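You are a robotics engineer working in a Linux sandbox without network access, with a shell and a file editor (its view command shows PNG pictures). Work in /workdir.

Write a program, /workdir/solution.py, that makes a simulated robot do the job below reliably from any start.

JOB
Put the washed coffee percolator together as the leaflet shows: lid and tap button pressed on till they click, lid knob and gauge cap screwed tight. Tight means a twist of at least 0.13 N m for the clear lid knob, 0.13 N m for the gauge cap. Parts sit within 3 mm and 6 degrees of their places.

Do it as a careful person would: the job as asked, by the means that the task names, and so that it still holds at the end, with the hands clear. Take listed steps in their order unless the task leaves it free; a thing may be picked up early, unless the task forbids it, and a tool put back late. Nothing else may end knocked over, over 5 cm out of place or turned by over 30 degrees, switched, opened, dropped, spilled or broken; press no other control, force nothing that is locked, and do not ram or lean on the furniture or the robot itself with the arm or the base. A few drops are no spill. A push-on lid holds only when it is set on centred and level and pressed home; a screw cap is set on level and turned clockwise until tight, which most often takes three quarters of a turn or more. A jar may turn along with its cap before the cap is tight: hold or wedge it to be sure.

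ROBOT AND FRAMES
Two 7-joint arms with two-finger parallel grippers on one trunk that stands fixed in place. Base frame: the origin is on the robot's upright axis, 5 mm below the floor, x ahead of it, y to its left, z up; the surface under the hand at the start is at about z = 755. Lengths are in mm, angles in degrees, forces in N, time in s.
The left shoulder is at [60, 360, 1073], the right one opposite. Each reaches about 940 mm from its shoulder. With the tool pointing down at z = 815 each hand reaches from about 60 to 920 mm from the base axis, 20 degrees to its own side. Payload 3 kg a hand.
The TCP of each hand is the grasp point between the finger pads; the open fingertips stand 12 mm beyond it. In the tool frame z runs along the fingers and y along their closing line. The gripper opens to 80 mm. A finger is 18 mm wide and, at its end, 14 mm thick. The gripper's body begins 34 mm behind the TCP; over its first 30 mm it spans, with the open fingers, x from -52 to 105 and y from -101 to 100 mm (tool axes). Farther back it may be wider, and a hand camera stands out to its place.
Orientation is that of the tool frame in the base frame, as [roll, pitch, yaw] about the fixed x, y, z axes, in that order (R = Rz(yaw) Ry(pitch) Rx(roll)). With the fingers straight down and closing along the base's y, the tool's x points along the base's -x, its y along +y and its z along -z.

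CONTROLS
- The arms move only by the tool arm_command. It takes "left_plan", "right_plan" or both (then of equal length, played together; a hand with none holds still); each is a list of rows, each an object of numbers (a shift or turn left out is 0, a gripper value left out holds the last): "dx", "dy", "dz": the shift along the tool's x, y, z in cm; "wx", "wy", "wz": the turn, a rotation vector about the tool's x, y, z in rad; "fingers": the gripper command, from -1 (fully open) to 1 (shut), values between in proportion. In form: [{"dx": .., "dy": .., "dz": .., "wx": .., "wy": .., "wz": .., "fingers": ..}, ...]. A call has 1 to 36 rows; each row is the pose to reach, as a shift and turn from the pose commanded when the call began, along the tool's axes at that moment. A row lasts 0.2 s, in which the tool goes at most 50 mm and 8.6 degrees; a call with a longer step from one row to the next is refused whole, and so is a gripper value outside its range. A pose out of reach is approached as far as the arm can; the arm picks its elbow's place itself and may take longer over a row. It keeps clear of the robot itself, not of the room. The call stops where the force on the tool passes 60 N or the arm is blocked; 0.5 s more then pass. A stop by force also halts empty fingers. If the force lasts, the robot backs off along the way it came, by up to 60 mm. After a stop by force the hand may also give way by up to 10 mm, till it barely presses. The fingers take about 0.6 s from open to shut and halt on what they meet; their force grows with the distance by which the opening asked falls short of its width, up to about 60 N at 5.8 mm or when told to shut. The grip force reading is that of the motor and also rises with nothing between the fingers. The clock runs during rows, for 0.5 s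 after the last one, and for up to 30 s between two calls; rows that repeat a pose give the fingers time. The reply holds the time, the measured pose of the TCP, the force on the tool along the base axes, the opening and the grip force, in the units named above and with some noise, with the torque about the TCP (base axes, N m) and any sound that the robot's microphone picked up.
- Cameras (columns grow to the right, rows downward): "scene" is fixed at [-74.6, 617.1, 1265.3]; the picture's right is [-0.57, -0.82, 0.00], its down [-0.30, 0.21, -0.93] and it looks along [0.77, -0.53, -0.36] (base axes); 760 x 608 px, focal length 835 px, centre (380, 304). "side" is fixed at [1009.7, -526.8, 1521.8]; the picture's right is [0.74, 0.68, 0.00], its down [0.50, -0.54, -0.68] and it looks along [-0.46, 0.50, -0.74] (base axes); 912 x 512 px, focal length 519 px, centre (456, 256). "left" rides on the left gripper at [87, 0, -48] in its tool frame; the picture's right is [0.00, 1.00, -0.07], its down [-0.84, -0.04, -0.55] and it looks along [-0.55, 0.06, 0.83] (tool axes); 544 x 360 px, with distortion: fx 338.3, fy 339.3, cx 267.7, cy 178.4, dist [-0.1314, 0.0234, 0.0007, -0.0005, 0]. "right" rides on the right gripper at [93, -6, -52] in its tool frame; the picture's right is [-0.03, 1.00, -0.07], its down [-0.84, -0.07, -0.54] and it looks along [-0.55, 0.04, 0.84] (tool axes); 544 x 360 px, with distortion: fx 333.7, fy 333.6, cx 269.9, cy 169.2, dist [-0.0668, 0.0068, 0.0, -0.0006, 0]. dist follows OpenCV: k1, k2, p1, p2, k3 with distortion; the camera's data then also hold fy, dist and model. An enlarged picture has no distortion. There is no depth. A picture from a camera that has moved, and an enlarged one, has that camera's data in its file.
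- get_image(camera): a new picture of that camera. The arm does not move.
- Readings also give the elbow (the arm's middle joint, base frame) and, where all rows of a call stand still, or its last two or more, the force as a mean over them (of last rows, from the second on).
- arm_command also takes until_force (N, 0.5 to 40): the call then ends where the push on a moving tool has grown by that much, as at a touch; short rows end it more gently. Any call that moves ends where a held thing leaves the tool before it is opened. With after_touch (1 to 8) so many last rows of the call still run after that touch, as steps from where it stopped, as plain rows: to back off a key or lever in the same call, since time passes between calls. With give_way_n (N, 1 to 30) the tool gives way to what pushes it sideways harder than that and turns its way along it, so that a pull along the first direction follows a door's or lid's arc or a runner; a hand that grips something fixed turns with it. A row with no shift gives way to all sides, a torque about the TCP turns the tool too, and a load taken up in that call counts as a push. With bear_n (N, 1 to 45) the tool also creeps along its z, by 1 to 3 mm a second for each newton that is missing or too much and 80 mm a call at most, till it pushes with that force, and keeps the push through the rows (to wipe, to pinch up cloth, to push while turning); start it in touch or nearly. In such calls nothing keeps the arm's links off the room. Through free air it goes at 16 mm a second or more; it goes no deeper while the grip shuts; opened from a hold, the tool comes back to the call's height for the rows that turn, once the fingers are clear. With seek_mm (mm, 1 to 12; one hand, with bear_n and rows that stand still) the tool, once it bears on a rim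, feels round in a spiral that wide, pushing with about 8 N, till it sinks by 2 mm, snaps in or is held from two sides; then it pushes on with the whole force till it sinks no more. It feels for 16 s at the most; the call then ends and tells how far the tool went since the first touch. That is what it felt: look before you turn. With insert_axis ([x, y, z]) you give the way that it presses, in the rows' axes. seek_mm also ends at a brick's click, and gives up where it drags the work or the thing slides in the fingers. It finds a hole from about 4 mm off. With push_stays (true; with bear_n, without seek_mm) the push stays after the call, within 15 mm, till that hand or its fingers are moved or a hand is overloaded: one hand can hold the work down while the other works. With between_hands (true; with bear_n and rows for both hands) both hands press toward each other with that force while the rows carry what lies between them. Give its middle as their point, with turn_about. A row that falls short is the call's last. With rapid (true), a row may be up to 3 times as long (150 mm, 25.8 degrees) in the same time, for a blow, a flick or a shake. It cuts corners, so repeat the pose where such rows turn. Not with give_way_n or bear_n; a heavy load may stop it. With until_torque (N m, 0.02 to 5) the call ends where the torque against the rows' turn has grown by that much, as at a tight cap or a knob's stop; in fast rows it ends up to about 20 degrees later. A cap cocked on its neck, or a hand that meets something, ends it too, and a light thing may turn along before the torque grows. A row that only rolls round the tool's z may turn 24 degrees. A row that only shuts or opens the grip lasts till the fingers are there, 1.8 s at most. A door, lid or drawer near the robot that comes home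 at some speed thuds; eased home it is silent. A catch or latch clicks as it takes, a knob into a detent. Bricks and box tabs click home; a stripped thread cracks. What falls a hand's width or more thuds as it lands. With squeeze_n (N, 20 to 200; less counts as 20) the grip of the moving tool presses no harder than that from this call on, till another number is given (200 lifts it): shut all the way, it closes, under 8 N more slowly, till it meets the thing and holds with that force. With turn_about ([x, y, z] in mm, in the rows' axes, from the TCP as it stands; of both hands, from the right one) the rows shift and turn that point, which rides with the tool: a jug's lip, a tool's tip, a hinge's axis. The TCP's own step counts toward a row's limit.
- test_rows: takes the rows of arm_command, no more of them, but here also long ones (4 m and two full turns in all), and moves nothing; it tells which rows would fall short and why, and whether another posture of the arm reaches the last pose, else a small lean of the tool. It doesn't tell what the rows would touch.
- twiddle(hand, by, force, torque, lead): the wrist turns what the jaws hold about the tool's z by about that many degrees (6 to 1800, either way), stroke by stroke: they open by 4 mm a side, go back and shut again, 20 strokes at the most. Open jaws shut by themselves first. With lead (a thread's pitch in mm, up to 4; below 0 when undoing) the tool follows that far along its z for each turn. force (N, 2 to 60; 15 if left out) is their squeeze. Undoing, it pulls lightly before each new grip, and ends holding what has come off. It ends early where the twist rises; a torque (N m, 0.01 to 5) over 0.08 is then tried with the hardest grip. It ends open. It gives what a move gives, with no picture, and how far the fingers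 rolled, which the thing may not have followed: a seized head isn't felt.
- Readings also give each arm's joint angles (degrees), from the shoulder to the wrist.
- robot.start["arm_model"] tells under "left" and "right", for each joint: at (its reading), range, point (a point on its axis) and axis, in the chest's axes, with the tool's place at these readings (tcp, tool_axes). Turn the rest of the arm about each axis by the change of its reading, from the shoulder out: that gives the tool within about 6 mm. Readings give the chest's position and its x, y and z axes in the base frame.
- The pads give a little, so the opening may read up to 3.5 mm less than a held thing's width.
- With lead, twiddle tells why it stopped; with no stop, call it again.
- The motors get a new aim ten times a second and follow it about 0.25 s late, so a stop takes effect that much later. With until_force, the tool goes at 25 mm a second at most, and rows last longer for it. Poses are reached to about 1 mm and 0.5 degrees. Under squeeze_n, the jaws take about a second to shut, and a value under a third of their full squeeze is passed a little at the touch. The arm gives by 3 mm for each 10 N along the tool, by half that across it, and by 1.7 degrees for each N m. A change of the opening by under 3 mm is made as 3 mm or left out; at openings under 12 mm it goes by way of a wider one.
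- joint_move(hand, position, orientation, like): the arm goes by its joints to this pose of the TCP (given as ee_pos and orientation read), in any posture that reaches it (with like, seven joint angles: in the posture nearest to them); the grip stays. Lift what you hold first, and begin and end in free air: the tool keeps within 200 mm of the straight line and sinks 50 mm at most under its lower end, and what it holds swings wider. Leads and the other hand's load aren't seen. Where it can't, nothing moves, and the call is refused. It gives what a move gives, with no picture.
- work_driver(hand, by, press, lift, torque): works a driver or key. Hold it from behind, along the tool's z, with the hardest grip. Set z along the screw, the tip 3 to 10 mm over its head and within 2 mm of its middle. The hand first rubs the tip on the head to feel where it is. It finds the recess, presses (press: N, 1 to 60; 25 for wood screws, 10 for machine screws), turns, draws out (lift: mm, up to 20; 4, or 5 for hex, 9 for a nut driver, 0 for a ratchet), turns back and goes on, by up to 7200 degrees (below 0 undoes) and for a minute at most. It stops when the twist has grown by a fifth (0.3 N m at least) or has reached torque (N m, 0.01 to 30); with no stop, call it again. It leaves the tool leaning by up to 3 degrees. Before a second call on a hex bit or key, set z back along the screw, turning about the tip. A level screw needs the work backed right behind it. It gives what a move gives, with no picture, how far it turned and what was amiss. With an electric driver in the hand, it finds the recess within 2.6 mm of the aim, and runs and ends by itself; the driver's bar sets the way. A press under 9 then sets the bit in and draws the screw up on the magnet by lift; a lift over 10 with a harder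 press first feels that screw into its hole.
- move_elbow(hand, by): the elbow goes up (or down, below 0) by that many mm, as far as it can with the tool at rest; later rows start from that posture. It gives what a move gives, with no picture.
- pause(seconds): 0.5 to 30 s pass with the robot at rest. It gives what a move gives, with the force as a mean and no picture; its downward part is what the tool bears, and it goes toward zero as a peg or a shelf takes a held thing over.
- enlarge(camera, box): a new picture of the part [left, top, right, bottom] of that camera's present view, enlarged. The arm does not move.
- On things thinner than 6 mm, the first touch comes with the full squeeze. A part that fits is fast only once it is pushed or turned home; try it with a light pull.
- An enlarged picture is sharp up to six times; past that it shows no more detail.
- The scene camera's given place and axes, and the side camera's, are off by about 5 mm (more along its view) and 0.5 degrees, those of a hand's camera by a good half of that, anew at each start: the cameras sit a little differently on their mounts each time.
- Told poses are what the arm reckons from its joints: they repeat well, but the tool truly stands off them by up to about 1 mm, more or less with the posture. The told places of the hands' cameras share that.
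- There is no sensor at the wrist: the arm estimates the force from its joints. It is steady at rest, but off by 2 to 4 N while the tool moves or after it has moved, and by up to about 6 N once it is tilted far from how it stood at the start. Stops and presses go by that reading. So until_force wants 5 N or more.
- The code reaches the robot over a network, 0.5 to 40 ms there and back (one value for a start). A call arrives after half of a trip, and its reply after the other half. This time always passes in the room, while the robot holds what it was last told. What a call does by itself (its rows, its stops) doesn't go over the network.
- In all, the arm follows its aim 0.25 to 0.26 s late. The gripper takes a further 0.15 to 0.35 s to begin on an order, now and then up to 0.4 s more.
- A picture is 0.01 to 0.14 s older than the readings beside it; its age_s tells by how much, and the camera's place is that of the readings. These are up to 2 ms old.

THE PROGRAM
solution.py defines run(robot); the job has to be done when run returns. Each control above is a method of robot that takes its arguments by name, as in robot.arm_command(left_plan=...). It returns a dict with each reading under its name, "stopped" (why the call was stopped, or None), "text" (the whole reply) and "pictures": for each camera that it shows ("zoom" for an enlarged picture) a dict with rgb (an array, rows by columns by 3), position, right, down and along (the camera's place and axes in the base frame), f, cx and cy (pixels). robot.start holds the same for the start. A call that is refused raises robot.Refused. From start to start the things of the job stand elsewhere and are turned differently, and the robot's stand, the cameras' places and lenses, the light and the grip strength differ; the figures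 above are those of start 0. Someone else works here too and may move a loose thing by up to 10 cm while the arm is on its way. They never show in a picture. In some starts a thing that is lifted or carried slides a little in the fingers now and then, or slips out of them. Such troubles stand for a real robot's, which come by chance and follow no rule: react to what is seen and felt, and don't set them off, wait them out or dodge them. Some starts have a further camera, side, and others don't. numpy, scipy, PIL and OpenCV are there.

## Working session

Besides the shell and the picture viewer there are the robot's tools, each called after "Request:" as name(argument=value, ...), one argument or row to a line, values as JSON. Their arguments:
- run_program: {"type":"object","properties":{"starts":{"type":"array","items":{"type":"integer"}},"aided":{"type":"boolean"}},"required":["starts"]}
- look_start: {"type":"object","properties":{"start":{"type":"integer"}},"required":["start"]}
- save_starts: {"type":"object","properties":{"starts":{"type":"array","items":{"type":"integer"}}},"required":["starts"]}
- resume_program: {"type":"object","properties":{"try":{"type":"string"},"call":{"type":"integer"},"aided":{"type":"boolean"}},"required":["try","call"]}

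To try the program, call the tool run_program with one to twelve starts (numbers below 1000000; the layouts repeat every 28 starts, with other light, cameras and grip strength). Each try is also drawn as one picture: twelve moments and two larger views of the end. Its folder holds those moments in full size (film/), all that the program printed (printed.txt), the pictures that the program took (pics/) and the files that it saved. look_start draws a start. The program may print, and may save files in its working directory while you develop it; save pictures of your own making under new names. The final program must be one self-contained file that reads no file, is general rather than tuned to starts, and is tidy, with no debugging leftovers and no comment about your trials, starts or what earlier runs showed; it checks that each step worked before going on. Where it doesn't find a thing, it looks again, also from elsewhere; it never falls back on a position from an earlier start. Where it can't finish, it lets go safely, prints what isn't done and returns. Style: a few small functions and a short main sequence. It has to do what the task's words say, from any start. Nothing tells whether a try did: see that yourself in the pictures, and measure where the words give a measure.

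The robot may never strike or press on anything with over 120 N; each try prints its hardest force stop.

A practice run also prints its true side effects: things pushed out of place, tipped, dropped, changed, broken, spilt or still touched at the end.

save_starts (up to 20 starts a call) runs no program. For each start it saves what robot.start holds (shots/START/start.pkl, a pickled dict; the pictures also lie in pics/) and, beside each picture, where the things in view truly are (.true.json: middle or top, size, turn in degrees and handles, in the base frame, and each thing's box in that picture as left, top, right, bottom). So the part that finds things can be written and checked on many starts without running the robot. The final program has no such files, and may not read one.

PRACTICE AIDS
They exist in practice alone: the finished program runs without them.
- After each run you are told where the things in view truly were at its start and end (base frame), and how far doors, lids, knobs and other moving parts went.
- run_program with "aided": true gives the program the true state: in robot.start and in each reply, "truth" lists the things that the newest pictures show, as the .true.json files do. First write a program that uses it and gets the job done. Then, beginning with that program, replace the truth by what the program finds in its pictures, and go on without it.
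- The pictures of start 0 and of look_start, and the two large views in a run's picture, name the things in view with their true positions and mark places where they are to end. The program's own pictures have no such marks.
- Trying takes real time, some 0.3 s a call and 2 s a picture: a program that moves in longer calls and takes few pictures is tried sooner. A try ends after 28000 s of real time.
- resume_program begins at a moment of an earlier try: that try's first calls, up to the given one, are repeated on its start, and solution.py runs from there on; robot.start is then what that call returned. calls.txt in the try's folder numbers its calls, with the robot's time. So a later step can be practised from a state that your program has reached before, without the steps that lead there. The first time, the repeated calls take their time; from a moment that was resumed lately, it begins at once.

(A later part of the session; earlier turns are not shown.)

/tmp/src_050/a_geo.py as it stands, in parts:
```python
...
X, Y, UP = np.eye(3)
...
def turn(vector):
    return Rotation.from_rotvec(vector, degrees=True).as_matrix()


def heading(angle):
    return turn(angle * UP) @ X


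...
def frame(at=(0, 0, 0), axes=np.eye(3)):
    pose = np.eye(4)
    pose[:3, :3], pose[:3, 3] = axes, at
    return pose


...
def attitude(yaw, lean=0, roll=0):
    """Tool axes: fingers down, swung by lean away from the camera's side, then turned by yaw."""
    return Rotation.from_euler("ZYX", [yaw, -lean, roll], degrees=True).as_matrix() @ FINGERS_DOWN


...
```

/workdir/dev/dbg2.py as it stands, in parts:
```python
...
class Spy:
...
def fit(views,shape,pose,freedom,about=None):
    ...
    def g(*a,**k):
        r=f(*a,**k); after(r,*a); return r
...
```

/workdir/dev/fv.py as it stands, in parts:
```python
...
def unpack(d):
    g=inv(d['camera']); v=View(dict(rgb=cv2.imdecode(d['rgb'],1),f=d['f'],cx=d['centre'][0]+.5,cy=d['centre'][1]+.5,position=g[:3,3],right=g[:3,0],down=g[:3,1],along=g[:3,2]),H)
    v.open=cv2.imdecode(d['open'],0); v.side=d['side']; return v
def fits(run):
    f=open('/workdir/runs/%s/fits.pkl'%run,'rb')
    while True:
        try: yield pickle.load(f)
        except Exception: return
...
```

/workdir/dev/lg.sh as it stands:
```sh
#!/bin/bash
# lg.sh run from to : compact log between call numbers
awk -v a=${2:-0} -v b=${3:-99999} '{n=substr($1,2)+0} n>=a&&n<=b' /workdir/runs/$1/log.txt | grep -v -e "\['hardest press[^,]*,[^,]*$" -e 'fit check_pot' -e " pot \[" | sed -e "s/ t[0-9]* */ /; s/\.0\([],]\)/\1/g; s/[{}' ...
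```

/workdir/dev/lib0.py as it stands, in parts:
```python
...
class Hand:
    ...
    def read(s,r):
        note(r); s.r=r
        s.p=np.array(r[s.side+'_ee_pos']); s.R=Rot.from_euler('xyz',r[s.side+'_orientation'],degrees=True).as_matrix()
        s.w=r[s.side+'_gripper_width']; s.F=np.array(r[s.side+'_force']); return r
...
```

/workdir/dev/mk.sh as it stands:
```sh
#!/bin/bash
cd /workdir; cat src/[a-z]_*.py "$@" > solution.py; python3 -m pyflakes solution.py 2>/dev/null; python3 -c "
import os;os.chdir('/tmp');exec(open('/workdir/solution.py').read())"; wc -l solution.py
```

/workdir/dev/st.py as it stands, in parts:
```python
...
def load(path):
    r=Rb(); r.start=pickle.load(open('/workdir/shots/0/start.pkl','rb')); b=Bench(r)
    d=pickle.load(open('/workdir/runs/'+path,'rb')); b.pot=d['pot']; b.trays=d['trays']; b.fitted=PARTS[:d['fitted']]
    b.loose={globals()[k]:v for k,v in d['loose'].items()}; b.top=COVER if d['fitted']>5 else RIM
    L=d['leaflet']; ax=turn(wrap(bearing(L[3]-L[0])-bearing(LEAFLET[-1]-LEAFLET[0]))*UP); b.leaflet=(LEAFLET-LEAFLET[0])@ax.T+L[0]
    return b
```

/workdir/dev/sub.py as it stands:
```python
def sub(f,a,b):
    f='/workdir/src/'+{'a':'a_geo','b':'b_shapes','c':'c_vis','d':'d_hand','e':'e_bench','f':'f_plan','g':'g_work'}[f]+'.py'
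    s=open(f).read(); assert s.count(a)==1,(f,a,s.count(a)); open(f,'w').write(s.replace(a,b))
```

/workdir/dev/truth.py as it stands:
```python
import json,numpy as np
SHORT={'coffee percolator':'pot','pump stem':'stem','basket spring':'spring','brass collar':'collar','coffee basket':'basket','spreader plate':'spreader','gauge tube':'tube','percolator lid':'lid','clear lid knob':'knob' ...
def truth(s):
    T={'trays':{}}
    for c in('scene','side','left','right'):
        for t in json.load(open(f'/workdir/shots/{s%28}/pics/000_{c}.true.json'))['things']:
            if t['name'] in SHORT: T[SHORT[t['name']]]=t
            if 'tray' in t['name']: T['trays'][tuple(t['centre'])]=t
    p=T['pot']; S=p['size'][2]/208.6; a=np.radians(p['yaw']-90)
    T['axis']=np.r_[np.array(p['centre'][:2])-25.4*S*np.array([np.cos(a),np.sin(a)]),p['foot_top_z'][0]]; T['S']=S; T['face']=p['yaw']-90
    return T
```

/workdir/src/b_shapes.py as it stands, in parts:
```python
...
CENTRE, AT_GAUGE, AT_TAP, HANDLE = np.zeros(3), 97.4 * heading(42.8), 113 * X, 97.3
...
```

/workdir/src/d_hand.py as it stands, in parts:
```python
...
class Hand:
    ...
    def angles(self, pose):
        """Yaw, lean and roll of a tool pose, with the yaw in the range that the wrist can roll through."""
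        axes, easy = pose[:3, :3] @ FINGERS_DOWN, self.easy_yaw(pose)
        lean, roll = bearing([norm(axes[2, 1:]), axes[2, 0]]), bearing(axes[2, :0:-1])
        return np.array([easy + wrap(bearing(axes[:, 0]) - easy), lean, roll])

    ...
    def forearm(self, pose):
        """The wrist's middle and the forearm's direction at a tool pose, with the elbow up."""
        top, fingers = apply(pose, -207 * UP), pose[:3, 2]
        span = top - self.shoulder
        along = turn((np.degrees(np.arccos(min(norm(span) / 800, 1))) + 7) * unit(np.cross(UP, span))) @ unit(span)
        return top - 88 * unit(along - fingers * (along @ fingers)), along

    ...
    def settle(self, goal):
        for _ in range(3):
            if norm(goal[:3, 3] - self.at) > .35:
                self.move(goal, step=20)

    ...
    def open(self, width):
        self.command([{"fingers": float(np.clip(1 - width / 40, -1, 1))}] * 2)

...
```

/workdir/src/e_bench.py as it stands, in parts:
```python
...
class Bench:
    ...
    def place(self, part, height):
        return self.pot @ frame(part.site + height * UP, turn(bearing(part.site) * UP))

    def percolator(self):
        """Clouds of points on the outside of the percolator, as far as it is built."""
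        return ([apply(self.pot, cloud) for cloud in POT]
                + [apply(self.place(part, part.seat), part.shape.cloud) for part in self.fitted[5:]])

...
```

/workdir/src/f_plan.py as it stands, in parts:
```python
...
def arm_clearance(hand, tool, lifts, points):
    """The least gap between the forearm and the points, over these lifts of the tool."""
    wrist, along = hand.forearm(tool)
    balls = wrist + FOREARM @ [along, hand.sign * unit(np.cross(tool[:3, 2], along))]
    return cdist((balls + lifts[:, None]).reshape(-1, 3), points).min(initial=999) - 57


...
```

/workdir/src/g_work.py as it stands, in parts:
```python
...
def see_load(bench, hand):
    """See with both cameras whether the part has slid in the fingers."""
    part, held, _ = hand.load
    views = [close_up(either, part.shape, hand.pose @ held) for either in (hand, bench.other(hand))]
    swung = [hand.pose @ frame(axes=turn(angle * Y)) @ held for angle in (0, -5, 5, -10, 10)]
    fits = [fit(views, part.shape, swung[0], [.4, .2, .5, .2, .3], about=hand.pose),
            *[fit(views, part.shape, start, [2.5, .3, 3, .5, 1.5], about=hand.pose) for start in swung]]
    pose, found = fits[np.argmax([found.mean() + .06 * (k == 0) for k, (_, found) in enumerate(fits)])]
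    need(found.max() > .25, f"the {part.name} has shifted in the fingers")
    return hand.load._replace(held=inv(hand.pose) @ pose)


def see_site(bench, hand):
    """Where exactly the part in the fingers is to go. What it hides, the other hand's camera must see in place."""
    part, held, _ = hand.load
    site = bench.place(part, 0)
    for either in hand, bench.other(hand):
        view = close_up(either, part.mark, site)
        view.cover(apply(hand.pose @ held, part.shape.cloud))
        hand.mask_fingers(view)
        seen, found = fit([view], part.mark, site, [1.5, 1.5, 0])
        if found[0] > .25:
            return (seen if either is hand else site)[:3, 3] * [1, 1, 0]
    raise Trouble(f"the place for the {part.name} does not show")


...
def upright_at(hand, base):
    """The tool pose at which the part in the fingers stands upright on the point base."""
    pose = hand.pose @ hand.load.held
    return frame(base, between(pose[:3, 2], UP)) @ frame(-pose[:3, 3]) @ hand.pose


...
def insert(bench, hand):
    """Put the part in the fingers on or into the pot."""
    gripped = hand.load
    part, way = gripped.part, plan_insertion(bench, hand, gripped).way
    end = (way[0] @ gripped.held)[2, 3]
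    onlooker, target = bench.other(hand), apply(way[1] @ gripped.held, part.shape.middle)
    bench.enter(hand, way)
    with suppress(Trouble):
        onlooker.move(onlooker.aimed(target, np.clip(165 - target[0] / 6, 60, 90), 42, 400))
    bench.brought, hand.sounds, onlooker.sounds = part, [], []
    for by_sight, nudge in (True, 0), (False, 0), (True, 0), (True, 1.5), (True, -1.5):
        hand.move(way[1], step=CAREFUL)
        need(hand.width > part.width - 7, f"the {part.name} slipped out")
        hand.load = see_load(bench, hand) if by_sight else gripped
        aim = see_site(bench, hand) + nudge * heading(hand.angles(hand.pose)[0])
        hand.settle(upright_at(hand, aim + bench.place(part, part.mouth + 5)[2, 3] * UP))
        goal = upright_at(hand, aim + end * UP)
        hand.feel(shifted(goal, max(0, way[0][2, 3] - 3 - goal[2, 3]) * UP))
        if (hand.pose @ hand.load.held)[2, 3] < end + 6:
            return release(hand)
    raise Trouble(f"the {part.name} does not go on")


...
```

View /tmp/fv.png

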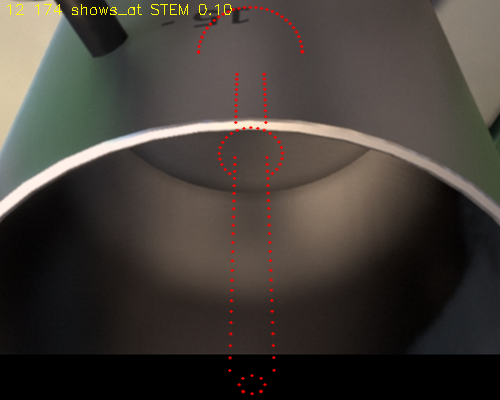

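```bash
cd /workdir && grep -H "^#175 .*see_site" runs/0*_start12/log.txt; W=175 dev/lg.sh 051_start12 135 200 | grep -v search | tail -32; cat > /tmp/a.py <<'E'
import sys,os; sys.argv=['x']; __name__='m'
exec(open('/workdir/dev/fv.py').read())
for run in sorted(os.listdir('runs')):
  if run[:3] in('050','051','052') and os.path.exists('runs/%s/fits.pkl'%run):
    for n,who,sn,vs,pose,fr,ab,p,f in fits(run):
      if who=='see_load' and sn in('STEM','TUBE'):
        V=[unpack(v) for v in vs]; S=globals()[sn]
        r=[fit(V,S,pose@frame(-k*UP),[2.5,.3,3,.5,1.5],about=ab) for k in(0,14)]
        print(run,n,sn,f,*[(g.mean().round(2).item(),(q-pose)[2,3].round(1).item()) for q,g in r])
E
OMP_NUM_THREADS=1 python3 /tmp/a.py
```

```text
runs/051_start12/log.txt:#175 t287  fit see_site RIM [0.4] d [ 0.41 -5.6   0.  ] at [735.8  93.  954.8] tilt 0.0 
#135 carried pot -85.0 [0. 0. 0.]
#139 left force: 6 [673.1 77.7 949.2] yaw -75 F [-0.3 -1 2.3] Tz 0.03 w 24.1 
#143 left squeeze_n: 60 [672.2 77.4 950.5] yaw -75 F [-2.7 2.4 2.8] Tz 0.27 w 2.8 
#145 left force: 6 [675.7 66. 952.7] yaw -66 F [-1.5 -0.7 -9.2] Tz -0.06 w 2.8 
#151 carried pot 9.500000000000057 [0. 0. 0.]
#151 plan_pick left risk 0.41 [878.57 363.93 897.98] [-14.79 17.68 -0.73] up [-52. 0. 236.]
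#157 fit take_hold STEM [0.67 0.73] d [-5.35 3.91 8.12] at [875. 366.5 834.3] tilt 1.7 true [875 366 835] tilt 0 z[752 917]
#157 fit take_hold STEM [0.58 0.59] d [-5.12 5.04 0.72] at [877.3 366. 829.7] tilt 0.0 true [875 366 835] tilt 0 z[752 917]
#159 left force: 6 [877.8 366. 901.4] yaw -15 F [0 0.2 1.6] Tz 0.25 w 24.8 
#163 left squeeze_n: 45 [877.6 365.1 901.4] yaw -15 F [0.4 1.7 2] Tz 0.11 w 9.8 
#167 tray_rose False
#168 plan_insertion left risk 0.22 [735.75 98.53 938.64] [-51.2 16.3 -0.1] up [0. 0. 195.]
#174 fit see_load STEM [0.49 0.63] d [1.68 -0.63 -0.99] at [734.2 100.4 1052.7] tilt 0.4 true [735 100 1057] tilt 0 z[975 1140]
#174 load [43.95 -0.81 142.01] swing -16.4 at [734.2 100.4 1057.1] H [0.56 0.47 0.34 0.73 0.2 0.27]
#175 fit see_site RIM [0.4] d [0.41 -5.6 0.] at [735.8 93. 954.8] tilt 0.0 
#179 left force: 6 [737.9 90.3 947.2] yaw -51 F [1.3 0.8 1.2] Tz 0.2 w 9.8 ["STOP force]
#181 fit see_site RIM [0.41] d [0.75 -5.73 0.] at [736.1 92.9 954.8] tilt 0.0 
#185 left force: 6 [737.5 91.5 942.2] yaw -51 F [-0.2 1.9 4] Tz 0.12 w 9.8 ["STOP force]
#190 fit shows_at STEM [0.66] d [-1.94 -3.61 4.52] at [733.4 95. 874.7] tilt 0.0 true [734 95 875] tilt 0 z[793 957]
#193 fit shows_at STEM [0.33] d [2.15 -1.34 3.94] at [737.5 97.3 874.1] tilt 0.0 true [734 95 875] tilt 0 z[793 957]
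#193 !! TROUBLE the pump stem does not show in its place @ [need] true [734 95 875] tilt 0 z[793 957]
#196 == pump stem again
#200 fit shows_at STEM [0.66] d [-2.04 -3.87 3.83] at [733.7 94.9 874.] tilt 0.0 true [734 95 875] tilt 0 z[793 957]
050_start41 104 STEM [0.74 0.76] (0.75, 0.7) (0.53, -15.1)
050_start43 110 STEM [0.61 0.25] (0.66, 2.6) (0.52, -14.2)
050_start43 426 TUBE [0.69 0.67] (0.69, 0.4) (0.51, -18.5)
050_start49 78 STEM [0.64 0.7 ] (0.68, 0.5) (0.43, -11.0)
050_start49 407 TUBE [0.62 0.48] (0.57, 3.3) (0.44, -15.2)
050_start52 124 STEM [0.73 0.65] (0.69, 0.6) (0.46, -6.5)
050_start52 463 TUBE [0.67 0.64] (0.67, -0.5) (0.52, -21.2)
050_start65 94 STEM [0.63 0.72] (0.68, 0.8) (0.44, -13.7)
050_start65 413 TUBE [0.57 0.64] (0.66, -2.3) (0.49, -19.3)
051_start12 174 STEM [0.49 0.63] (0.47, -1.7) (0.41, -12.2)
051_start18 91 STEM [0.72 0.61] (0.66, 0.6) (0.46, -3.6)
051_start41 95 STEM [0.73 0.72] (0.72, 0.4) (0.51, -13.4)
051_start41 448 TUBE [0.57 0.72] (0.68, -2.8) (0.51, -17.8)
051_start6 97 STEM [0.37 0.34] (0.66, 2.1) (0.52, -14.4)
051_start6 428 TUBE [0.7  0.66] (0.74, 2.2) (0.55, -16.7)
051_start8 76 STEM [0.37 0.44] (0.46, 1.1) (0.36, -7.9)
052_start12 124 STEM [0.45 0.53] (0.48, 1.2) (0.68, -17.7)
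052_start12 138 STEM [0.41 0.55] (0.49, 0.8) (0.7, -19.8)
052_start12 146 STEM [0.43 0.55] (0.51, -1.6) (0.7, -19.6)
052_start12 152 STEM [0.46 0.54] (0.5, -0.1) (0.69, -19.5)
052_start12 221 STEM [0.7 0.7] (0.7, 0.4) (0.46, -9.8)
052_start20 94 STEM [0.69 0.7 ] (0.69, 1.2) (0.46, -14.4)
052_start20 705 TUBE [0.77 0.73] (0.73, -1.4) (0.56, -17.1)
052_start44 82 STEM [0.64 0.63] (0.65, 0.1) (0.46, -14.7)
052_start44 435 TUBE [0.74 0.7 ] (0.71, -0.4) (0.58, -19.5)
052_start48 94 STEM [0.65 0.64] (0.65, -0.7) (0.47, -9.1)
052_start48 603 TUBE [0.69 0.74] (0.73, -1.8) (0.55, -20.3)
```

```bash
cd /workdir && cat > /tmp/e.py <<'E'
import sys; sys.path.insert(0,'dev')
from sub import sub
sub('g','''    swung = [hand.pose @ frame(axes=turn(angle * Y)) @ held for angle in (0, -5, 5, -10, 10)]
    fits = [fit(views, part.shape, swung[0], [.4, .2, .5, .2, .3], about=hand.pose),
            *[fit(views, part.shape, start, [2.5, .3, 3, .5, 1.5], about=hand.pose) for start in swung]]
''','''    slid = [*[frame(axes=turn(angle * Y)) @ held for angle in (0, -5, 5, -10, 10)], held @ frame(-14 * UP)]
    fits = [fit(views, part.shape, hand.pose @ held, [.4, .2, .5, .2, .3], about=hand.pose),
            *[fit(views, part.shape, hand.pose @ start, [2.5, .3, 3, .5, 1.5], about=hand.pose) for start in slid]]
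''')
sub('g','''    """Where exactly the part in the fingers is to go. What it hides, the other hand's camera must see in place."""
''','''    """How far the held part's place lies off where it was expected. If it is hidden, the other camera must see it."""
''')
sub('g','''site, [1.5, 1.5, 0])
        if found[0] > .25:
            return (seen if either is hand else site)[:3, 3] * [1, 1, 0]''','''site, [1.5, 1.5, 1])
        if found[0] > .25:
            return (seen - site)[:3, 3] * (either is hand)''')
sub('g','''    end = (way[0] @ gripped.held)[2, 3]
''','''    end = (way[0] @ gripped.held)[:3, 3]
''')
sub('g','''        aim = see_site(bench, hand) + nudge * heading(hand.angles(hand.pose)[0])
        hand.settle(upright_at(hand, aim + bench.place(part, part.mouth + 5)[2, 3] * UP))
        goal = upright_at(hand, aim + end * UP)
''','''        off = see_site(bench, hand) + nudge * heading(hand.yaw)
        hand.settle(upright_at(hand, bench.place(part, part.mouth + 5)[:3, 3] + off))
        goal = upright_at(hand, end + off)
''')
sub('g','''[2, 3] < end + 6:''','''[2, 3] < (end + off)[2] + 6:''')
sub('b','113 * X','112.3 * X')
E
python3 /tmp/e.py; grep -n "blocked\|in the way" runs/052_start20/log.txt runs/052_start48/log.txt | cut -c1-330
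```

```text
runs/052_start20/log.txt:54:#129 t244    right {'until_force': 6} [ 720.9 -144.8  784.5] yaw -15 F [-0.8, 0.2, 0.5] Tz 0.11 w 23.2 ['the right forearm leant on something, up to 29 N', 'stopped in row 7 (right hand): the arm was blocked; the commanded pose is now the measured one']
runs/052_start20/log.txt:55:#129 t244 !! TROUBLE stopped in row 7 (right hand): the arm was blocked; the commanded pose is now the measured one @ ['fetch', 'pick', 'take_hold', 'reach', 'feel'] true [719.0, -142.0, 767.0] tilt 0 z[757.0, 777.0] yaw 117.0
runs/052_start20/log.txt:89:#196 t424    right {} [ 719.7 -142.3  897.5] yaw -15 F [-1.0, -0.9, 0.7] Tz 0.18 w 23.2 ['the right forearm leant on something, up to 25 N', 'stopped in row 5 (right hand): the arm was blocked (forearm on something outside); the commanded pose is now the measured one']
runs/052_start20/log.txt:90:#196 t424 !! TROUBLE stopped in row 5 (right hand): the arm was blocked (forearm on something outside); the commanded pose is now the measured one @ ['fetch', 'pick', 'take_hold', 'move'] true [719.0, -142.0, 767.0] tilt 0 z[757.0, 777.0] yaw 117.0
runs/052_start20/log.txt:130:#270 t620    right {} [ 722.  -141.2  806.5] yaw -30 F [-1.9, 0.5, 0.5] Tz 0.05 w 23.2 ['the right forearm leant on something, up to 36 N', 'stopped in row 2 (right hand): the arm was blocked (forearm on something outside); the commanded pose is now the measured one']
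runs/052_start20/log.txt:131:#270 t620 !! TROUBLE stopped in row 2 (right hand): the arm was blocked (forearm on something outside); the commanded pose is now the measured one @ ['fetch', 'pick', 'take_hold', 'move'] true [719.0, -142.0, 767.0] tilt 0 z[757.0, 777.0] yaw 117.0
runs/052_start48/log.txt:57:#133 t273 !! TROUBLE something is in the way of the basket spring @ ['fetch', 'pick', 'take_hold', 'reach', 'need'] true [719.0, -142.0, 767.0] tilt 0 z[757.0, 777.0] yaw 117.0
runs/052_start48/log.txt:92:#205 t459    right {'until_force': 6} [ 717.9 -142.4  774. ] yaw -15 F [-2.6, 1.8, 0.6] Tz 0.0 w 23.0 ['the right forearm leant on something, up to 23 N', 'stopped in row 3 (right hand): the arm was blocked; the commanded pose is now the measured one']
runs/052_start48/log.txt:93:#205 t459 !! TROUBLE stopped in row 3 (right hand): the arm was blocked; the commanded pose is now the measured one @ ['fetch', 'pick', 'take_hold', 'reach', 'feel'] true [719.0, -142.0, 767.0] tilt 0 z[757.0, 777.0] yaw 117.0
```

```bash
cd /workdir && W=210 N=100 dev/lg.sh 052_start20 100 365 | grep -v "search\|force: 6\|squeeze\|take_hold"| cut -c1-330; ls runs/052_start20 runs/052_start20/film; grep -n " pot \[" runs/052_start20/log.txt | head -12 | cut -c1-100
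```

```text
#104 fit shows_at STEM [0.61] d [-0.74 -0.45 -0.57] at [593.3 -141.5 886.] tilt 0.0 true [593 -141 886] tilt 0 z[803 969]
#104 done true [593 -141 886] tilt 0 z[803 969]
#104 == basket spring 
#107 plan_pick right risk 285.29 [719.44 -141.64 780.18] [-45. 0. 0.] up [-56. 0. 254.]
#107 remedies [(99.0 g [-61 73]) (99.0 g [-65 0]) (99.0 g [0 80]) (99.0 g [-18 -30]) (99.0 g [22 27]) (22.8 g [-125 0]) (23.6 g [-107 90]) (99.0 g [-75 27]) (99.0 g [-47 82]) (99.0 g [-33 -12])]
#120 carried pot 0 [-125. 0. 0.]
#120 plan_pick right risk 1.27 [719.44 -141.64 774.11] [-15. 8. 0.] up [-57. 0. 260.]
#126 right [719.1 -141.4 804.8] yaw -15 F [-0.4 0.1 0.6] Tz 0.16 w 23.2 [the right forearm leant on something up to 5 N]
#128 right [720.8 -144. 800.3] yaw -15 F [-0.3 0.4 1.3] Tz 0.21 w 23.2 [the right forearm leant on something up to 5 N]
#130 right [721. -144.7 784.5] yaw -15 F [-0.9 0.3 0.5] Tz 0.08 w 35.0 [the right forearm leant on something up to 10 N]
#131 right [662.7 -141.5 1034.7] yaw -15 F [-1.3 0.3 1.1] Tz 0.16 w 35.0 [the right forearm leant on something up to 11 N]
#134 == basket spring again
#176 carried pot 0 [110. 0. 0.]
#176 plan_pick right risk 206.82 [718.59 -142.36 774.09] [-45. 3. 0.] up [-57. 0. 260.]
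#176 remedies [(99.0 g [-49 -9]) (99.0 g [-32 56]) (99.0 g [-0 -35]) (99.0 g [18 30]) (99.0 g [73 61]) (25.6 g [-84 71]) (25.8 g [-94 16]) (99.0 g [-47 -17]) (99.0 g [-32 38]) (99.0 g [22 61])]
#191 carried pot 0 [-84.26 70.71 0.]
#191 plan_pick right risk 9.10 [718.59 -142.36 774.27] [-15. 29. 0.] up [0. 0. 260.]
#191 remedies [(99.0 g [50 -42]) (99.0 g [43 -117]) (99.0 g [96 -80]) (99.0 g [50 -42]) (99.0 g [50 -42])]
#196 right [719.7 -142.3 897.5] yaw -15 F [-1 -0.9 0.7] Tz 0.18 w 23.2 [the right forearm leant on something up to 25 N stopped in row 5 (right hand): the arm was blocked (forearm on something outside); the com
#197 right [719.5 -142.4 897.7] yaw -15 F [-0.8 -0.9 1.1] Tz 0.28 w 35.0 [the right forearm leant on something up to 10 N]
#198 right [719.1 -142.7 1033.5] yaw -15 F [-1 -1.5 0.2] Tz 0.13 w 35.0 [the right forearm leant on something up to 9 N]
#200 joint_move right [28 -59.9 -10.3 148.9 -0.7 78.2 -33.2] None
#202 == basket spring again
#218 joint_move left [38.5 -58.1 -3.5 150.1 1.8 73.7 -19] None
#247 carried pot 0 [103.37 -37.62 0.]
#247 plan_pick right risk 213.45 [719.32 -142.05 774.31] [15. 8. 0.] up [0. -69. 260.]
#247 remedies [(64.0 g [-64 11]) (99.0 g [-73 -61]) (99.0 g [-22 -27]) (99.0 g [-19 -108]) (99.0 g [34 6]) (39.3 g [-110 0]) (28.1 g [-121 -70]) (99.0 g [-69 -40]) (99.0 g [-55 -95]) (99.0 g [-34 6])]
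#262 carried pot 0 [-121.24 -70. 0.]
#262 plan_pick right risk 11.78 [719.32 -142.05 774.31] [-30. 8. 0.] up [-57. 0. 260.]
#262 remedies [(99.0 g [73 61]) (99.0 g [61 -22]) (99.0 g [108 19]) (99.0 g [65 0]) (99.0 g [65 0])]
#268 right [720.7 -140.9 805.7] yaw -30 F [-0.4 -0.4 -0.8] Tz -0.01 w 23.2 [the right forearm leant on something up to 10 N]
#270 right [722. -141.2 806.5] yaw -30 F [-1.9 0.5 0.5] Tz 0.05 w 23.2 [the right forearm leant on something up to 36 N stopped in row 2 (right hand): the arm was blocked (forearm on something outside); the com
#271 right [721.8 -141.5 806.9] yaw -30 F [-1.6 0.1 0] Tz 0.04 w 35.0 [the right forearm leant on something up to 7 N]
#272 right [662.2 -141.5 1033.8] yaw -30 F [-0.6 -0.8 -0.2] Tz 0.1 w 35.0 [the right forearm leant on something up to 9 N]
#275 == basket spring again
#319 carried pot 0 [110. 0. 0.]
#332 carried pot 8.000000000000028 [0. 0. 0.]
#332 plan_pick right risk 225.67 [719.36 -141.51 774.1] [30. 16. 0.] up [0. 0. 260.]
#332 remedies [(99.0 g [-43 25]) (99.0 g [-50 -42]) (99.0 g [9 49]) (99.0 g [6 -34]) (99.0 g [49 9]) (32.6 g [-94 16]) (99.0 g [-42 50]) (99.0 g [-56 -33]) (99.0 g [17 47]) (99.0 g [-0 -50])]
runs/052_start20:
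calls.txt
film
film.png
fits.pkl
log.txt
pics
printed.txt
solution.py
state104.pkl
state134.pkl
state202.pkl
state275.pkl
state30.pkl
state378.pkl
state427.pkl
state440.pkl
state498.pkl
state532.pkl
state589.pkl
state685.pkl
state715.pkl
state872.pkl

runs/052_start20/film:
00_0s.png
01_38s.png
02_100s.png
03_149s.png
04_243s.png
05_379s.png
06_495s.png
07_762s.png
08_1068s.png
09_1318s.png
10_1540s.png
11_1758s.png
5:#32 t40  pot [ 603.51 -139.51  757.78] S 1.026 face 160.5 true [ 603.65 -139.49] 757.0 161.0
22:#74 t118  pot [ 594.03 -141.05  757.78] S 1.026 face -172.0 true [ 593.82 -140.37] 757.0 -172.0
39:#107 t172  pot [ 594.03 -140.97  757.78] S 1.026 face -172.0 true [ 593.82 -140.37] 757.0 -172.0
47:#120 t225  pot [ 454.9  -138.93  757.78] S 1.026 face -171.5 true [ 454.75 -137.92] 757.0 -171.0
61:#136 t255  pot [ 454.79 -138.52  757.78] S 1.026 face -171.5 true [ 454.75 -137.92] 757.0 -171.0
76:#176 t327  pot [ 567.99 -126.59  757.78] S 1.026 face -170.0 true [ 567.59 -126.03] 757.0 -169.0
85:#191 t384  pot [478.07 -37.23 757.78] S 1.026 face -172.5 true [477.82 -36.37] 757.0 -172.0
97:#204 t439  pot [478.08 -37.14 757.78] S 1.026 face -172.5 true [477.82 -36.37] 757.0 -172.0
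114:#247 t520  pot [598.27 -66.2  757.78] S 1.026 face -176.5 true [598.01 -65.18] 757.0 -176.0
123:#262 t576  pot [ 460.75 -131.95  757.78] S 1.026 face -177.5 true [ 460.03 -131.64] 757.0 -177.0
137:#277 t630  pot [ 460.85 -132.07  757.78] S 1.026 face -178.0 true [ 461.03 -131.64] 757.0 -177.0
153:#319 t706  pot [ 577.7  -122.63  757.78] S 1.026 face 180.0 true [ 577.07 -121.55] 757.0 -179.0
```

View /workdir/runs/052_start20/film/04_243s.png

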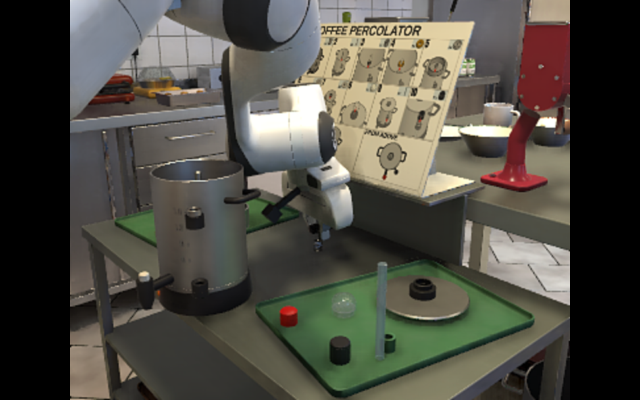

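```bash
cd /workdir && grep -l "leant" runs/0[345]*/log.txt | while read f; do echo $f $(grep -c leant $f); grep leant $f | head -2 | cut -c1-200; done | tail -40; cat dev/st.py
```

```text
runs/037_start9/log.txt 9
#112 t186    right {} [750.9 -25.6 847.5] yaw -16 F [-0.4, -0.7, 0.0] Tz 0.14 w 30.7 ['the right forearm leant on something, up to 54 N', 'stopped in row 9 (right hand): the arm was blocked (forearm o
#113 t187    left {} [ 453.5  357.4 1196.2] yaw -55 F [-2.5, 0.8, 1.0] Tz -0.02 w 26.4 ['the right forearm leant on something, up to 13 N']
runs/041_start3/log.txt 2
#11 t330    left {} [813.8 251.3 778.8] yaw -51 F [-1.1, -0.1, 2.4] Tz -0.15 w 39.6 ['the left forearm leant on something, up to 15 N']
#12 t332    left {'until_force': 6} [812.6 247.3 775.7] yaw -52 F [0.5, 1.7, 2.8] Tz -0.03 w 39.6 ['the left forearm leant on something, up to 20 N', "stopped in row 3 (left hand): the force on the to
runs/048_start12/log.txt 10
#167 t300    left {'until_force': 6} [747.2 213.  778.4] yaw -165 F [-0.3, 1.5, 0.5] Tz 0.24 w 31.5 ['the left forearm leant on something, up to 33 N']
#168 t301    right {} [ 532.  -164.3 1206.9] yaw 55 F [2.6, 1.7, -0.1] Tz 0.17 w 80.1 ['the left forearm leant on something, up to 33 N']
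runs/052_start20/log.txt 12
#126 t241    right {} [ 719.1 -141.4  804.8] yaw -15 F [-0.4, 0.1, 0.6] Tz 0.16 w 23.2 ['the right forearm leant on something, up to 5 N']
#128 t243    right {} [ 720.8 -144.   800.3] yaw -15 F [-0.3, 0.4, 1.3] Tz 0.21 w 23.2 ['the right forearm leant on something, up to 5 N']
runs/052_start48/log.txt 8
#129 t269    right {} [ 718.6 -142.1  801.4] yaw -30 F [-1.3, -0.5, 0.4] Tz 0.02 w 23.4 ['the right forearm leant on something, up to 11 N']
#131 t270    right {} [ 718.5 -142.4  799. ] yaw -30 F [-1.3, -1.0, 1.8] Tz 0.07 w 23.4 ['the right forearm leant on something, up to 14 N']
"""bench from a logged state"""
import sys,glob,pickle; sys.path.insert(0,'/workdir/dev')
for f in sorted(glob.glob('/workdir/src/[a-z]_*.py')): exec(open(f).read())
np.set_printoptions(precision=1, suppress=True, linewidth=200)
class Rb: pass
def load(path):
    r=Rb(); r.start=pickle.load(open('/workdir/shots/0/start.pkl','rb')); b=Bench(r)
    d=pickle.load(open('/workdir/runs/'+path,'rb')); b.pot=d['pot']; b.trays=d['trays']; b.fitted=PARTS[:d['fitted']]
    b.loose={globals()[k]:v for k,v in d['loose'].items()}; b.top=COVER if d['fitted']>5 else RIM
    L=d['leaflet']; ax=turn(wrap(bearing(L[3]-L[0])-bearing(LEAFLET[-1]-LEAFLET[0]))*UP); b.leaflet=(LEAFLET-LEAFLET[0])@ax.T+L[0]
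    return b
```

```bash
cd /workdir && sed -n '125,130p' runs/052_start20/calls.txt | cut -c1-300; cat > /tmp/a.py <<'E'
exec(open('/workdir/dev/st.py').read())
b=load('052_start20/state104.pkl'); h=b.hands[1]
for at,yaw,lean,pot,face in [((719.1,-141.4,804.8),-15,8,(454.9,-138.9),-171.5),((720.9,-144.8,784.5),-15,8,(454.9,-138.9),-171.5),((719.7,-142.3,897.5),-15,29,(478,-37),-172.5),((722,-141,806),-30,8,(460.75,-131.95),-177.5)]:
    b.pot=frame([*pot,757.8],1.026*turn(face*UP)); t=frame(at,attitude(yaw,lean))
    w,al=h.forearm(t); print('wrist',w,al.round(2)*10)
    print([arm_clearance(h,t,CENTRE[None],c).round() for c in [*b.percolator(),b.leaflet]])
E
OMP_NUM_THREADS=1 python3 /tmp/a.py;  W=210 N=100 dev/lg.sh 052_start20 332 380 | grep -v "search\|force: 6\|squeeze\|take_hold"| cut -c1-130;  W=210 N=100 dev/lg.sh 052_start48 100 300 | grep  "plan_pick\|carried\|leant\|TROUBLE"| cut -c1-130; grep -n " pot \[" runs/052_start48/log.txt | head -12 | cut -c1-60
```

```text
125 238.2 s enlarge
126 241.0 s arm_command
127 241.0 s enlarge
128 242.7 s arm_command
129 244.5 s arm_command
130 245.6 s arm_command
wrist [ 612.2 -171.5 1000.4] [ 6.7  2.4 -7.1]
[np.float64(9.0), np.float64(70.0), np.float64(62.0), np.float64(212.0), np.float64(123.0), np.float64(193.0), np.float64(120.0)]
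wrist [ 614.  -174.8  980.1] [ 6.5  2.3 -7.2]
[np.float64(6.0), np.float64(60.0), np.float64(58.0), np.float64(201.0), np.float64(112.0), np.float64(180.0), np.float64(109.0)]
wrist [ 580.6 -192.7 1066.9] [ 6.3  2.7 -7.2]
[np.float64(31.0), np.float64(37.0), np.float64(156.0), np.float64(209.0), np.float64(90.0), np.float64(173.0), np.float64(177.0)]
wrist [ 618.9 -166.6 1004.3] [ 6.8  2.5 -6.9]
[np.float64(8.0), np.float64(78.0), np.float64(56.0), np.float64(212.0), np.float64(124.0), np.float64(195.0), np.float64(116.0)]
#332 carried pot 8.000000000000028 [0. 0. 0.]
#332 plan_pick right risk 225.67 [719.36 -141.51 774.1] [30. 16. 0.] up [0. 0. 260.]
#332 remedies [(99.0 g [-43 25]) (99.0 g [-50 -42]) (99.0 g [9 49]) (99.0 g [6 -34]) (99.0 g [49 9]) (32.6 g [-94 16]) (99.0 g [-4
#347 carried pot 0 [-93.56 16.5 0.]
#347 plan_pick right risk 16.11 [719.36 -141.51 774.1] [-15. 3. 0.] up [-57. 0. 260.]
#347 remedies [(73.5 g [61 22]) (99.0 g [50 -42]) (99.0 g [96 -80]) (99.0 g [123 22]) (99.0 g [65 0]) (29.6 g [-0 -50]) (41.3 g [2
#362 plan_insertion right risk 1.76 [471.44 -80.01 944.78] [80.9 2.8 -0.3] up [0. 0. 89.]
#368 fit see_load SPRING [0.34 0.37] d [0.11 -0.05 -0.87] at [471.5 -79.4 994.6] tilt 0.2 true [471 -80 994] tilt 0 z[984 1004]
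#368 load [0.58 -0.05 15.69] swing -2.8 at [471.5 -79.4 994.6] H [0.35 0.37 0.36 0.36 0.39 0.32]
#369 fit see_site RIM [0.43] d [0.45 0.13 0.] at [472. -79.6 971.9] tilt 0.0 
#378 fit shows_at SPRING [0.62] d [0.71 0.35 -1.] at [472.3 -79.4 883.8] tilt 0.0 true [471 -80 885] tilt 0 z[875 895]
#378 done true [471 -80 885] tilt 0 z[875 895]
#378 == brass collar 
#107 plan_pick right risk 315.41 [718.79 -141.98 772.32] [-45. 3. 0.] up [0. 0. 260.]
#123 carried pot 0 [-125. 0. 0.]
#123 plan_pick right risk 8.58 [718.79 -141.98 772.32] [-30. 3. 0.] up [-57. 0. 260.]
#129 right [718.6 -142.1 801.4] yaw -30 F [-1.3 -0.5 0.4] Tz 0.02 w 23.4 [the right forearm leant on something up to 11 N]
#131 right [718.5 -142.4 799.] yaw -30 F [-1.3 -1 1.8] Tz 0.07 w 23.4 [the right forearm leant on something up to 14 N]
#132 right force: 6 [719.4 -143.1 796.5] yaw -30 F [-2.4 1.3 2.3] Tz 0.02 w 23.4 [the right forearm leant on something up to 31 N 
#133 right force: 6 [719.5 -142.6 791.5] yaw -30 F [-0.1 -0.2 0.5] Tz 0.1 w 23.4 [the right forearm leant on something up to 26 N 
#133 !! TROUBLE something is in the way of the basket spring @ [fetch pick take_hold reach need] true [719 -142 767] tilt 0 z[757 
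#181 carried pot 0 [95. 0. 0.]
#181 plan_pick right risk 207.92 [719.01 -142.4 772.39] [-45. 3. 0.] up [-57. 0. 260.]
#195 carried pot 0 [-95. 0. 0.]
#195 plan_pick right risk 12.11 [719.01 -142.4 772.39] [-15. 3. 0.] up [-57. 0. 260.]
#204 right force: 6 [718.8 -142.6 778.5] yaw -15 F [-3.1 -1.2 0.7] Tz -0.2 w 23.0 [the right forearm leant on something up to 23 N
#205 right force: 6 [717.9 -142.4 774.] yaw -15 F [-2.6 1.8 0.6] Tz 0.0 w 23.0 [the right forearm leant on something up to 23 N st
#205 !! TROUBLE stopped in row 3 (right hand): the arm was blocked; the commanded pose is now the measured one @ [fetch pick take_
#206 right [718. -142.5 774.1] yaw -15 F [-2.2 1.6 1.3] Tz -0.01 w 35.1 [the right forearm leant on something up to 13 N]
#207 right [661.2 -141.8 1032.5] yaw -15 F [-3.1 -1.2 -0.6] Tz 0.07 w 35.1 [the right forearm leant on something up to 9 N]
#254 carried pot 0 [95. 0. 0.]
#254 plan_pick right risk 207.69 [719.06 -141.27 772.36] [-45. 3. 0.] up [-57. 0. 260.]
#270 carried pot 0 [-95. 0. 0.]
#270 plan_pick right risk 18.75 [719.06 -141.27 772.36] [-15. 3. -0.] up [-57. 0. 260.]
5:#32 t40  pot [ 603.65 -139.24  755.9 ] S 1.028 face 161.0 
22:#74 t117  pot [ 603.52 -139.52  755.9 ] S 1.028 face -172
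39:#107 t169  pot [ 603.52 -139.14  755.9 ] S 1.028 face -17
47:#123 t226  pot [ 478.98 -136.98  755.9 ] S 1.028 face -17
61:#140 t284  pot [ 472.67 -137.21  755.9 ] S 1.028 face -17
76:#181 t357  pot [ 572.04 -136.04  755.9 ] S 1.028 face -17
85:#195 t412  pot [ 476.43 -137.71  755.9 ] S 1.028 face -17
99:#212 t470  pot [ 473.56 -135.29  755.9 ] S 1.028 face -17
114:#254 t544  pot [ 573.72 -135.2   755.9 ] S 1.028 face -1
123:#270 t603  pot [ 481.06 -129.68  755.9 ] S 1.028 face -1
145:#309 t688  pot [ 480.89 -129.77  755.9 ] S 1.028 face -1
151:#325 t716  pot [ 563.71 -130.48  755.9 ] S 1.028 face -1
```

```bash
cd /workdir && cat dev/t10.py; ls shots | wc -l; ls dev
```

```text
# planner on true layouts
import sys,glob,pickle,time; sys.path.insert(0,'dev')
for f in sorted(glob.glob('src/[a-z]_*.py')): exec(open(f).read())
from truth import truth
NM={LID:'lid',STEM:'stem',BASKET:'basket',SPREADER:'spreader',TUBE:'tube',BUTTON:'button',KNOB:'knob',COLLAR:'collar',CAP:'cap',SPRING:'spring'}
class Rb: pass
def bench_of(s):
    T=truth(s); r=Rb(); r.start=pickle.load(open(f'shots/{s}/start.pkl','rb')); b=Bench(r); S=T['S']
    b.pot=frame(T['axis'],S*turn(UP*(T['face'] if abs(wrap(T['face']-180))<30 else 180))); z=T['axis'][2]
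    if 'leaflet' in T: t=T['leaflet']; n=heading(t['yaw']+90); c=np.array(t['centre'])-77.5*n; c[2]=z+151; b.leaflet=apply(frame(c,turn(UP*(t['yaw']+90))),LEAFLET)
    else: b.leaflet=LEAFLET+T['axis']+[180,0,151]
    b.trays=[np.r_[t['centre'][:2],z+14]+np.array([(1,1,0),(1,-1,0),(-1,-1,0),(-1,1,0)])*np.array(t['size'])/2@turn(-UP*t['yaw']) for t in T['trays'].values()]
    b.loose={k:frame([*T[n]['centre'][:2],T[n]['centre'][2]-S*k.height/2],S*np.eye(3)) for k,n in NM.items() if n in T and T[n]['tilt']<30}
    return b
if __name__=='__main__':
  rng=np.random.default_rng(int(sys.argv[1])); mode=sys.argv[2]
  for s in map(int,sys.argv[3:]):
    b=bench_of(s)
    if len(b.trays)<2: continue
    o=['tap %.0f'%b.inset(apply(b.pot,AT_TAP))]; t0=time.time()
    for part in PARTS:
        if part.shape in b.loose and (mode=='0' or int(mode) in part.tilts):
            pose=b.loose[part.shape]
            if mode!='0':
                ax=b.scale*turn(rng.uniform(0,360)*UP)@turn((part.tilts[0] if mode=='90' else 180)*Y)
                pose=b.loose[part.shape]=frame(pose[:3,3]-ax@part.shape.middle*[1,1,0]-(part.shape.cloud@ax[2]).min()*UP,ax)
            p=plan_pick(b,part,plan_insertion); held=inv(p.way[0])@pose; q=plan_insertion(b,p.hand,Load(part,held,pose))
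            o.append('%s%s%.0f %.1f/%.1f +%.0f'%(NM[part.shape][:4]+':' if mode!='0' else '',p.hand.side[0],p.hand.angles(p.way[0])[1],min(99,p.risk-q.risk),min(99,q.risk),(q.way[0]@held-b.place(part,part.rest-3))[2,3]))
            if p.risk>4:
                k,f=min(remedies(b,part),key=first,default=(99,None)); o[-1]+=' ->%.1f %s %s'%(k,f.func.__name__[:5],f.args[1].name[-6:] if f.args[1] else f.args[2][:2].round()) if f else ' none'
        b.loose.pop(part.shape,None); b.fitted.append(part); b.top=COVER if len(b.fitted)>5 else RIM
    print('%2d'%s,'|'.join(o),'%.0fs'%(time.time()-t0),flush=True)
36
cal.pkl
cal0.py
dbg.py
dbg2.py
e1.py
e2.py
e3.py
e4.py
e5.py
e6.py
e7.py
e8.py
e9.py
fv.py
gv.py
leaf.py
lf.py
lg.sh
lib0.py
ll.sh
m.png
m0.png
m1.png
mk.sh
mont.py
mount24.pkl
off.py
plan0.py
prof.py
prof2.py
res.py
rs.sh
sa.py
sp.py
src_v0
st.py
state11.py
sub.py
sv.py
sv2.py
t1.py
t10.py
t11.py
t12.py
t13.py
t2.py
t3.py
t4.py
t5.py
t6.py
t7.py
t8.py
t9.py
tab.py
truth.py
vis0.py
w1.py
w2.py
w3.py
w4.py
where.py
```

```bash
cd /workdir && python3 - <<'E'
import sys; sys.path.insert(0,'dev')
from sub import sub
sub('f','min(initial=999) - 57','min(initial=999) - 63')
E
dev/mk.sh dev/dbg2.py
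```

```text
1485 solution.py
```

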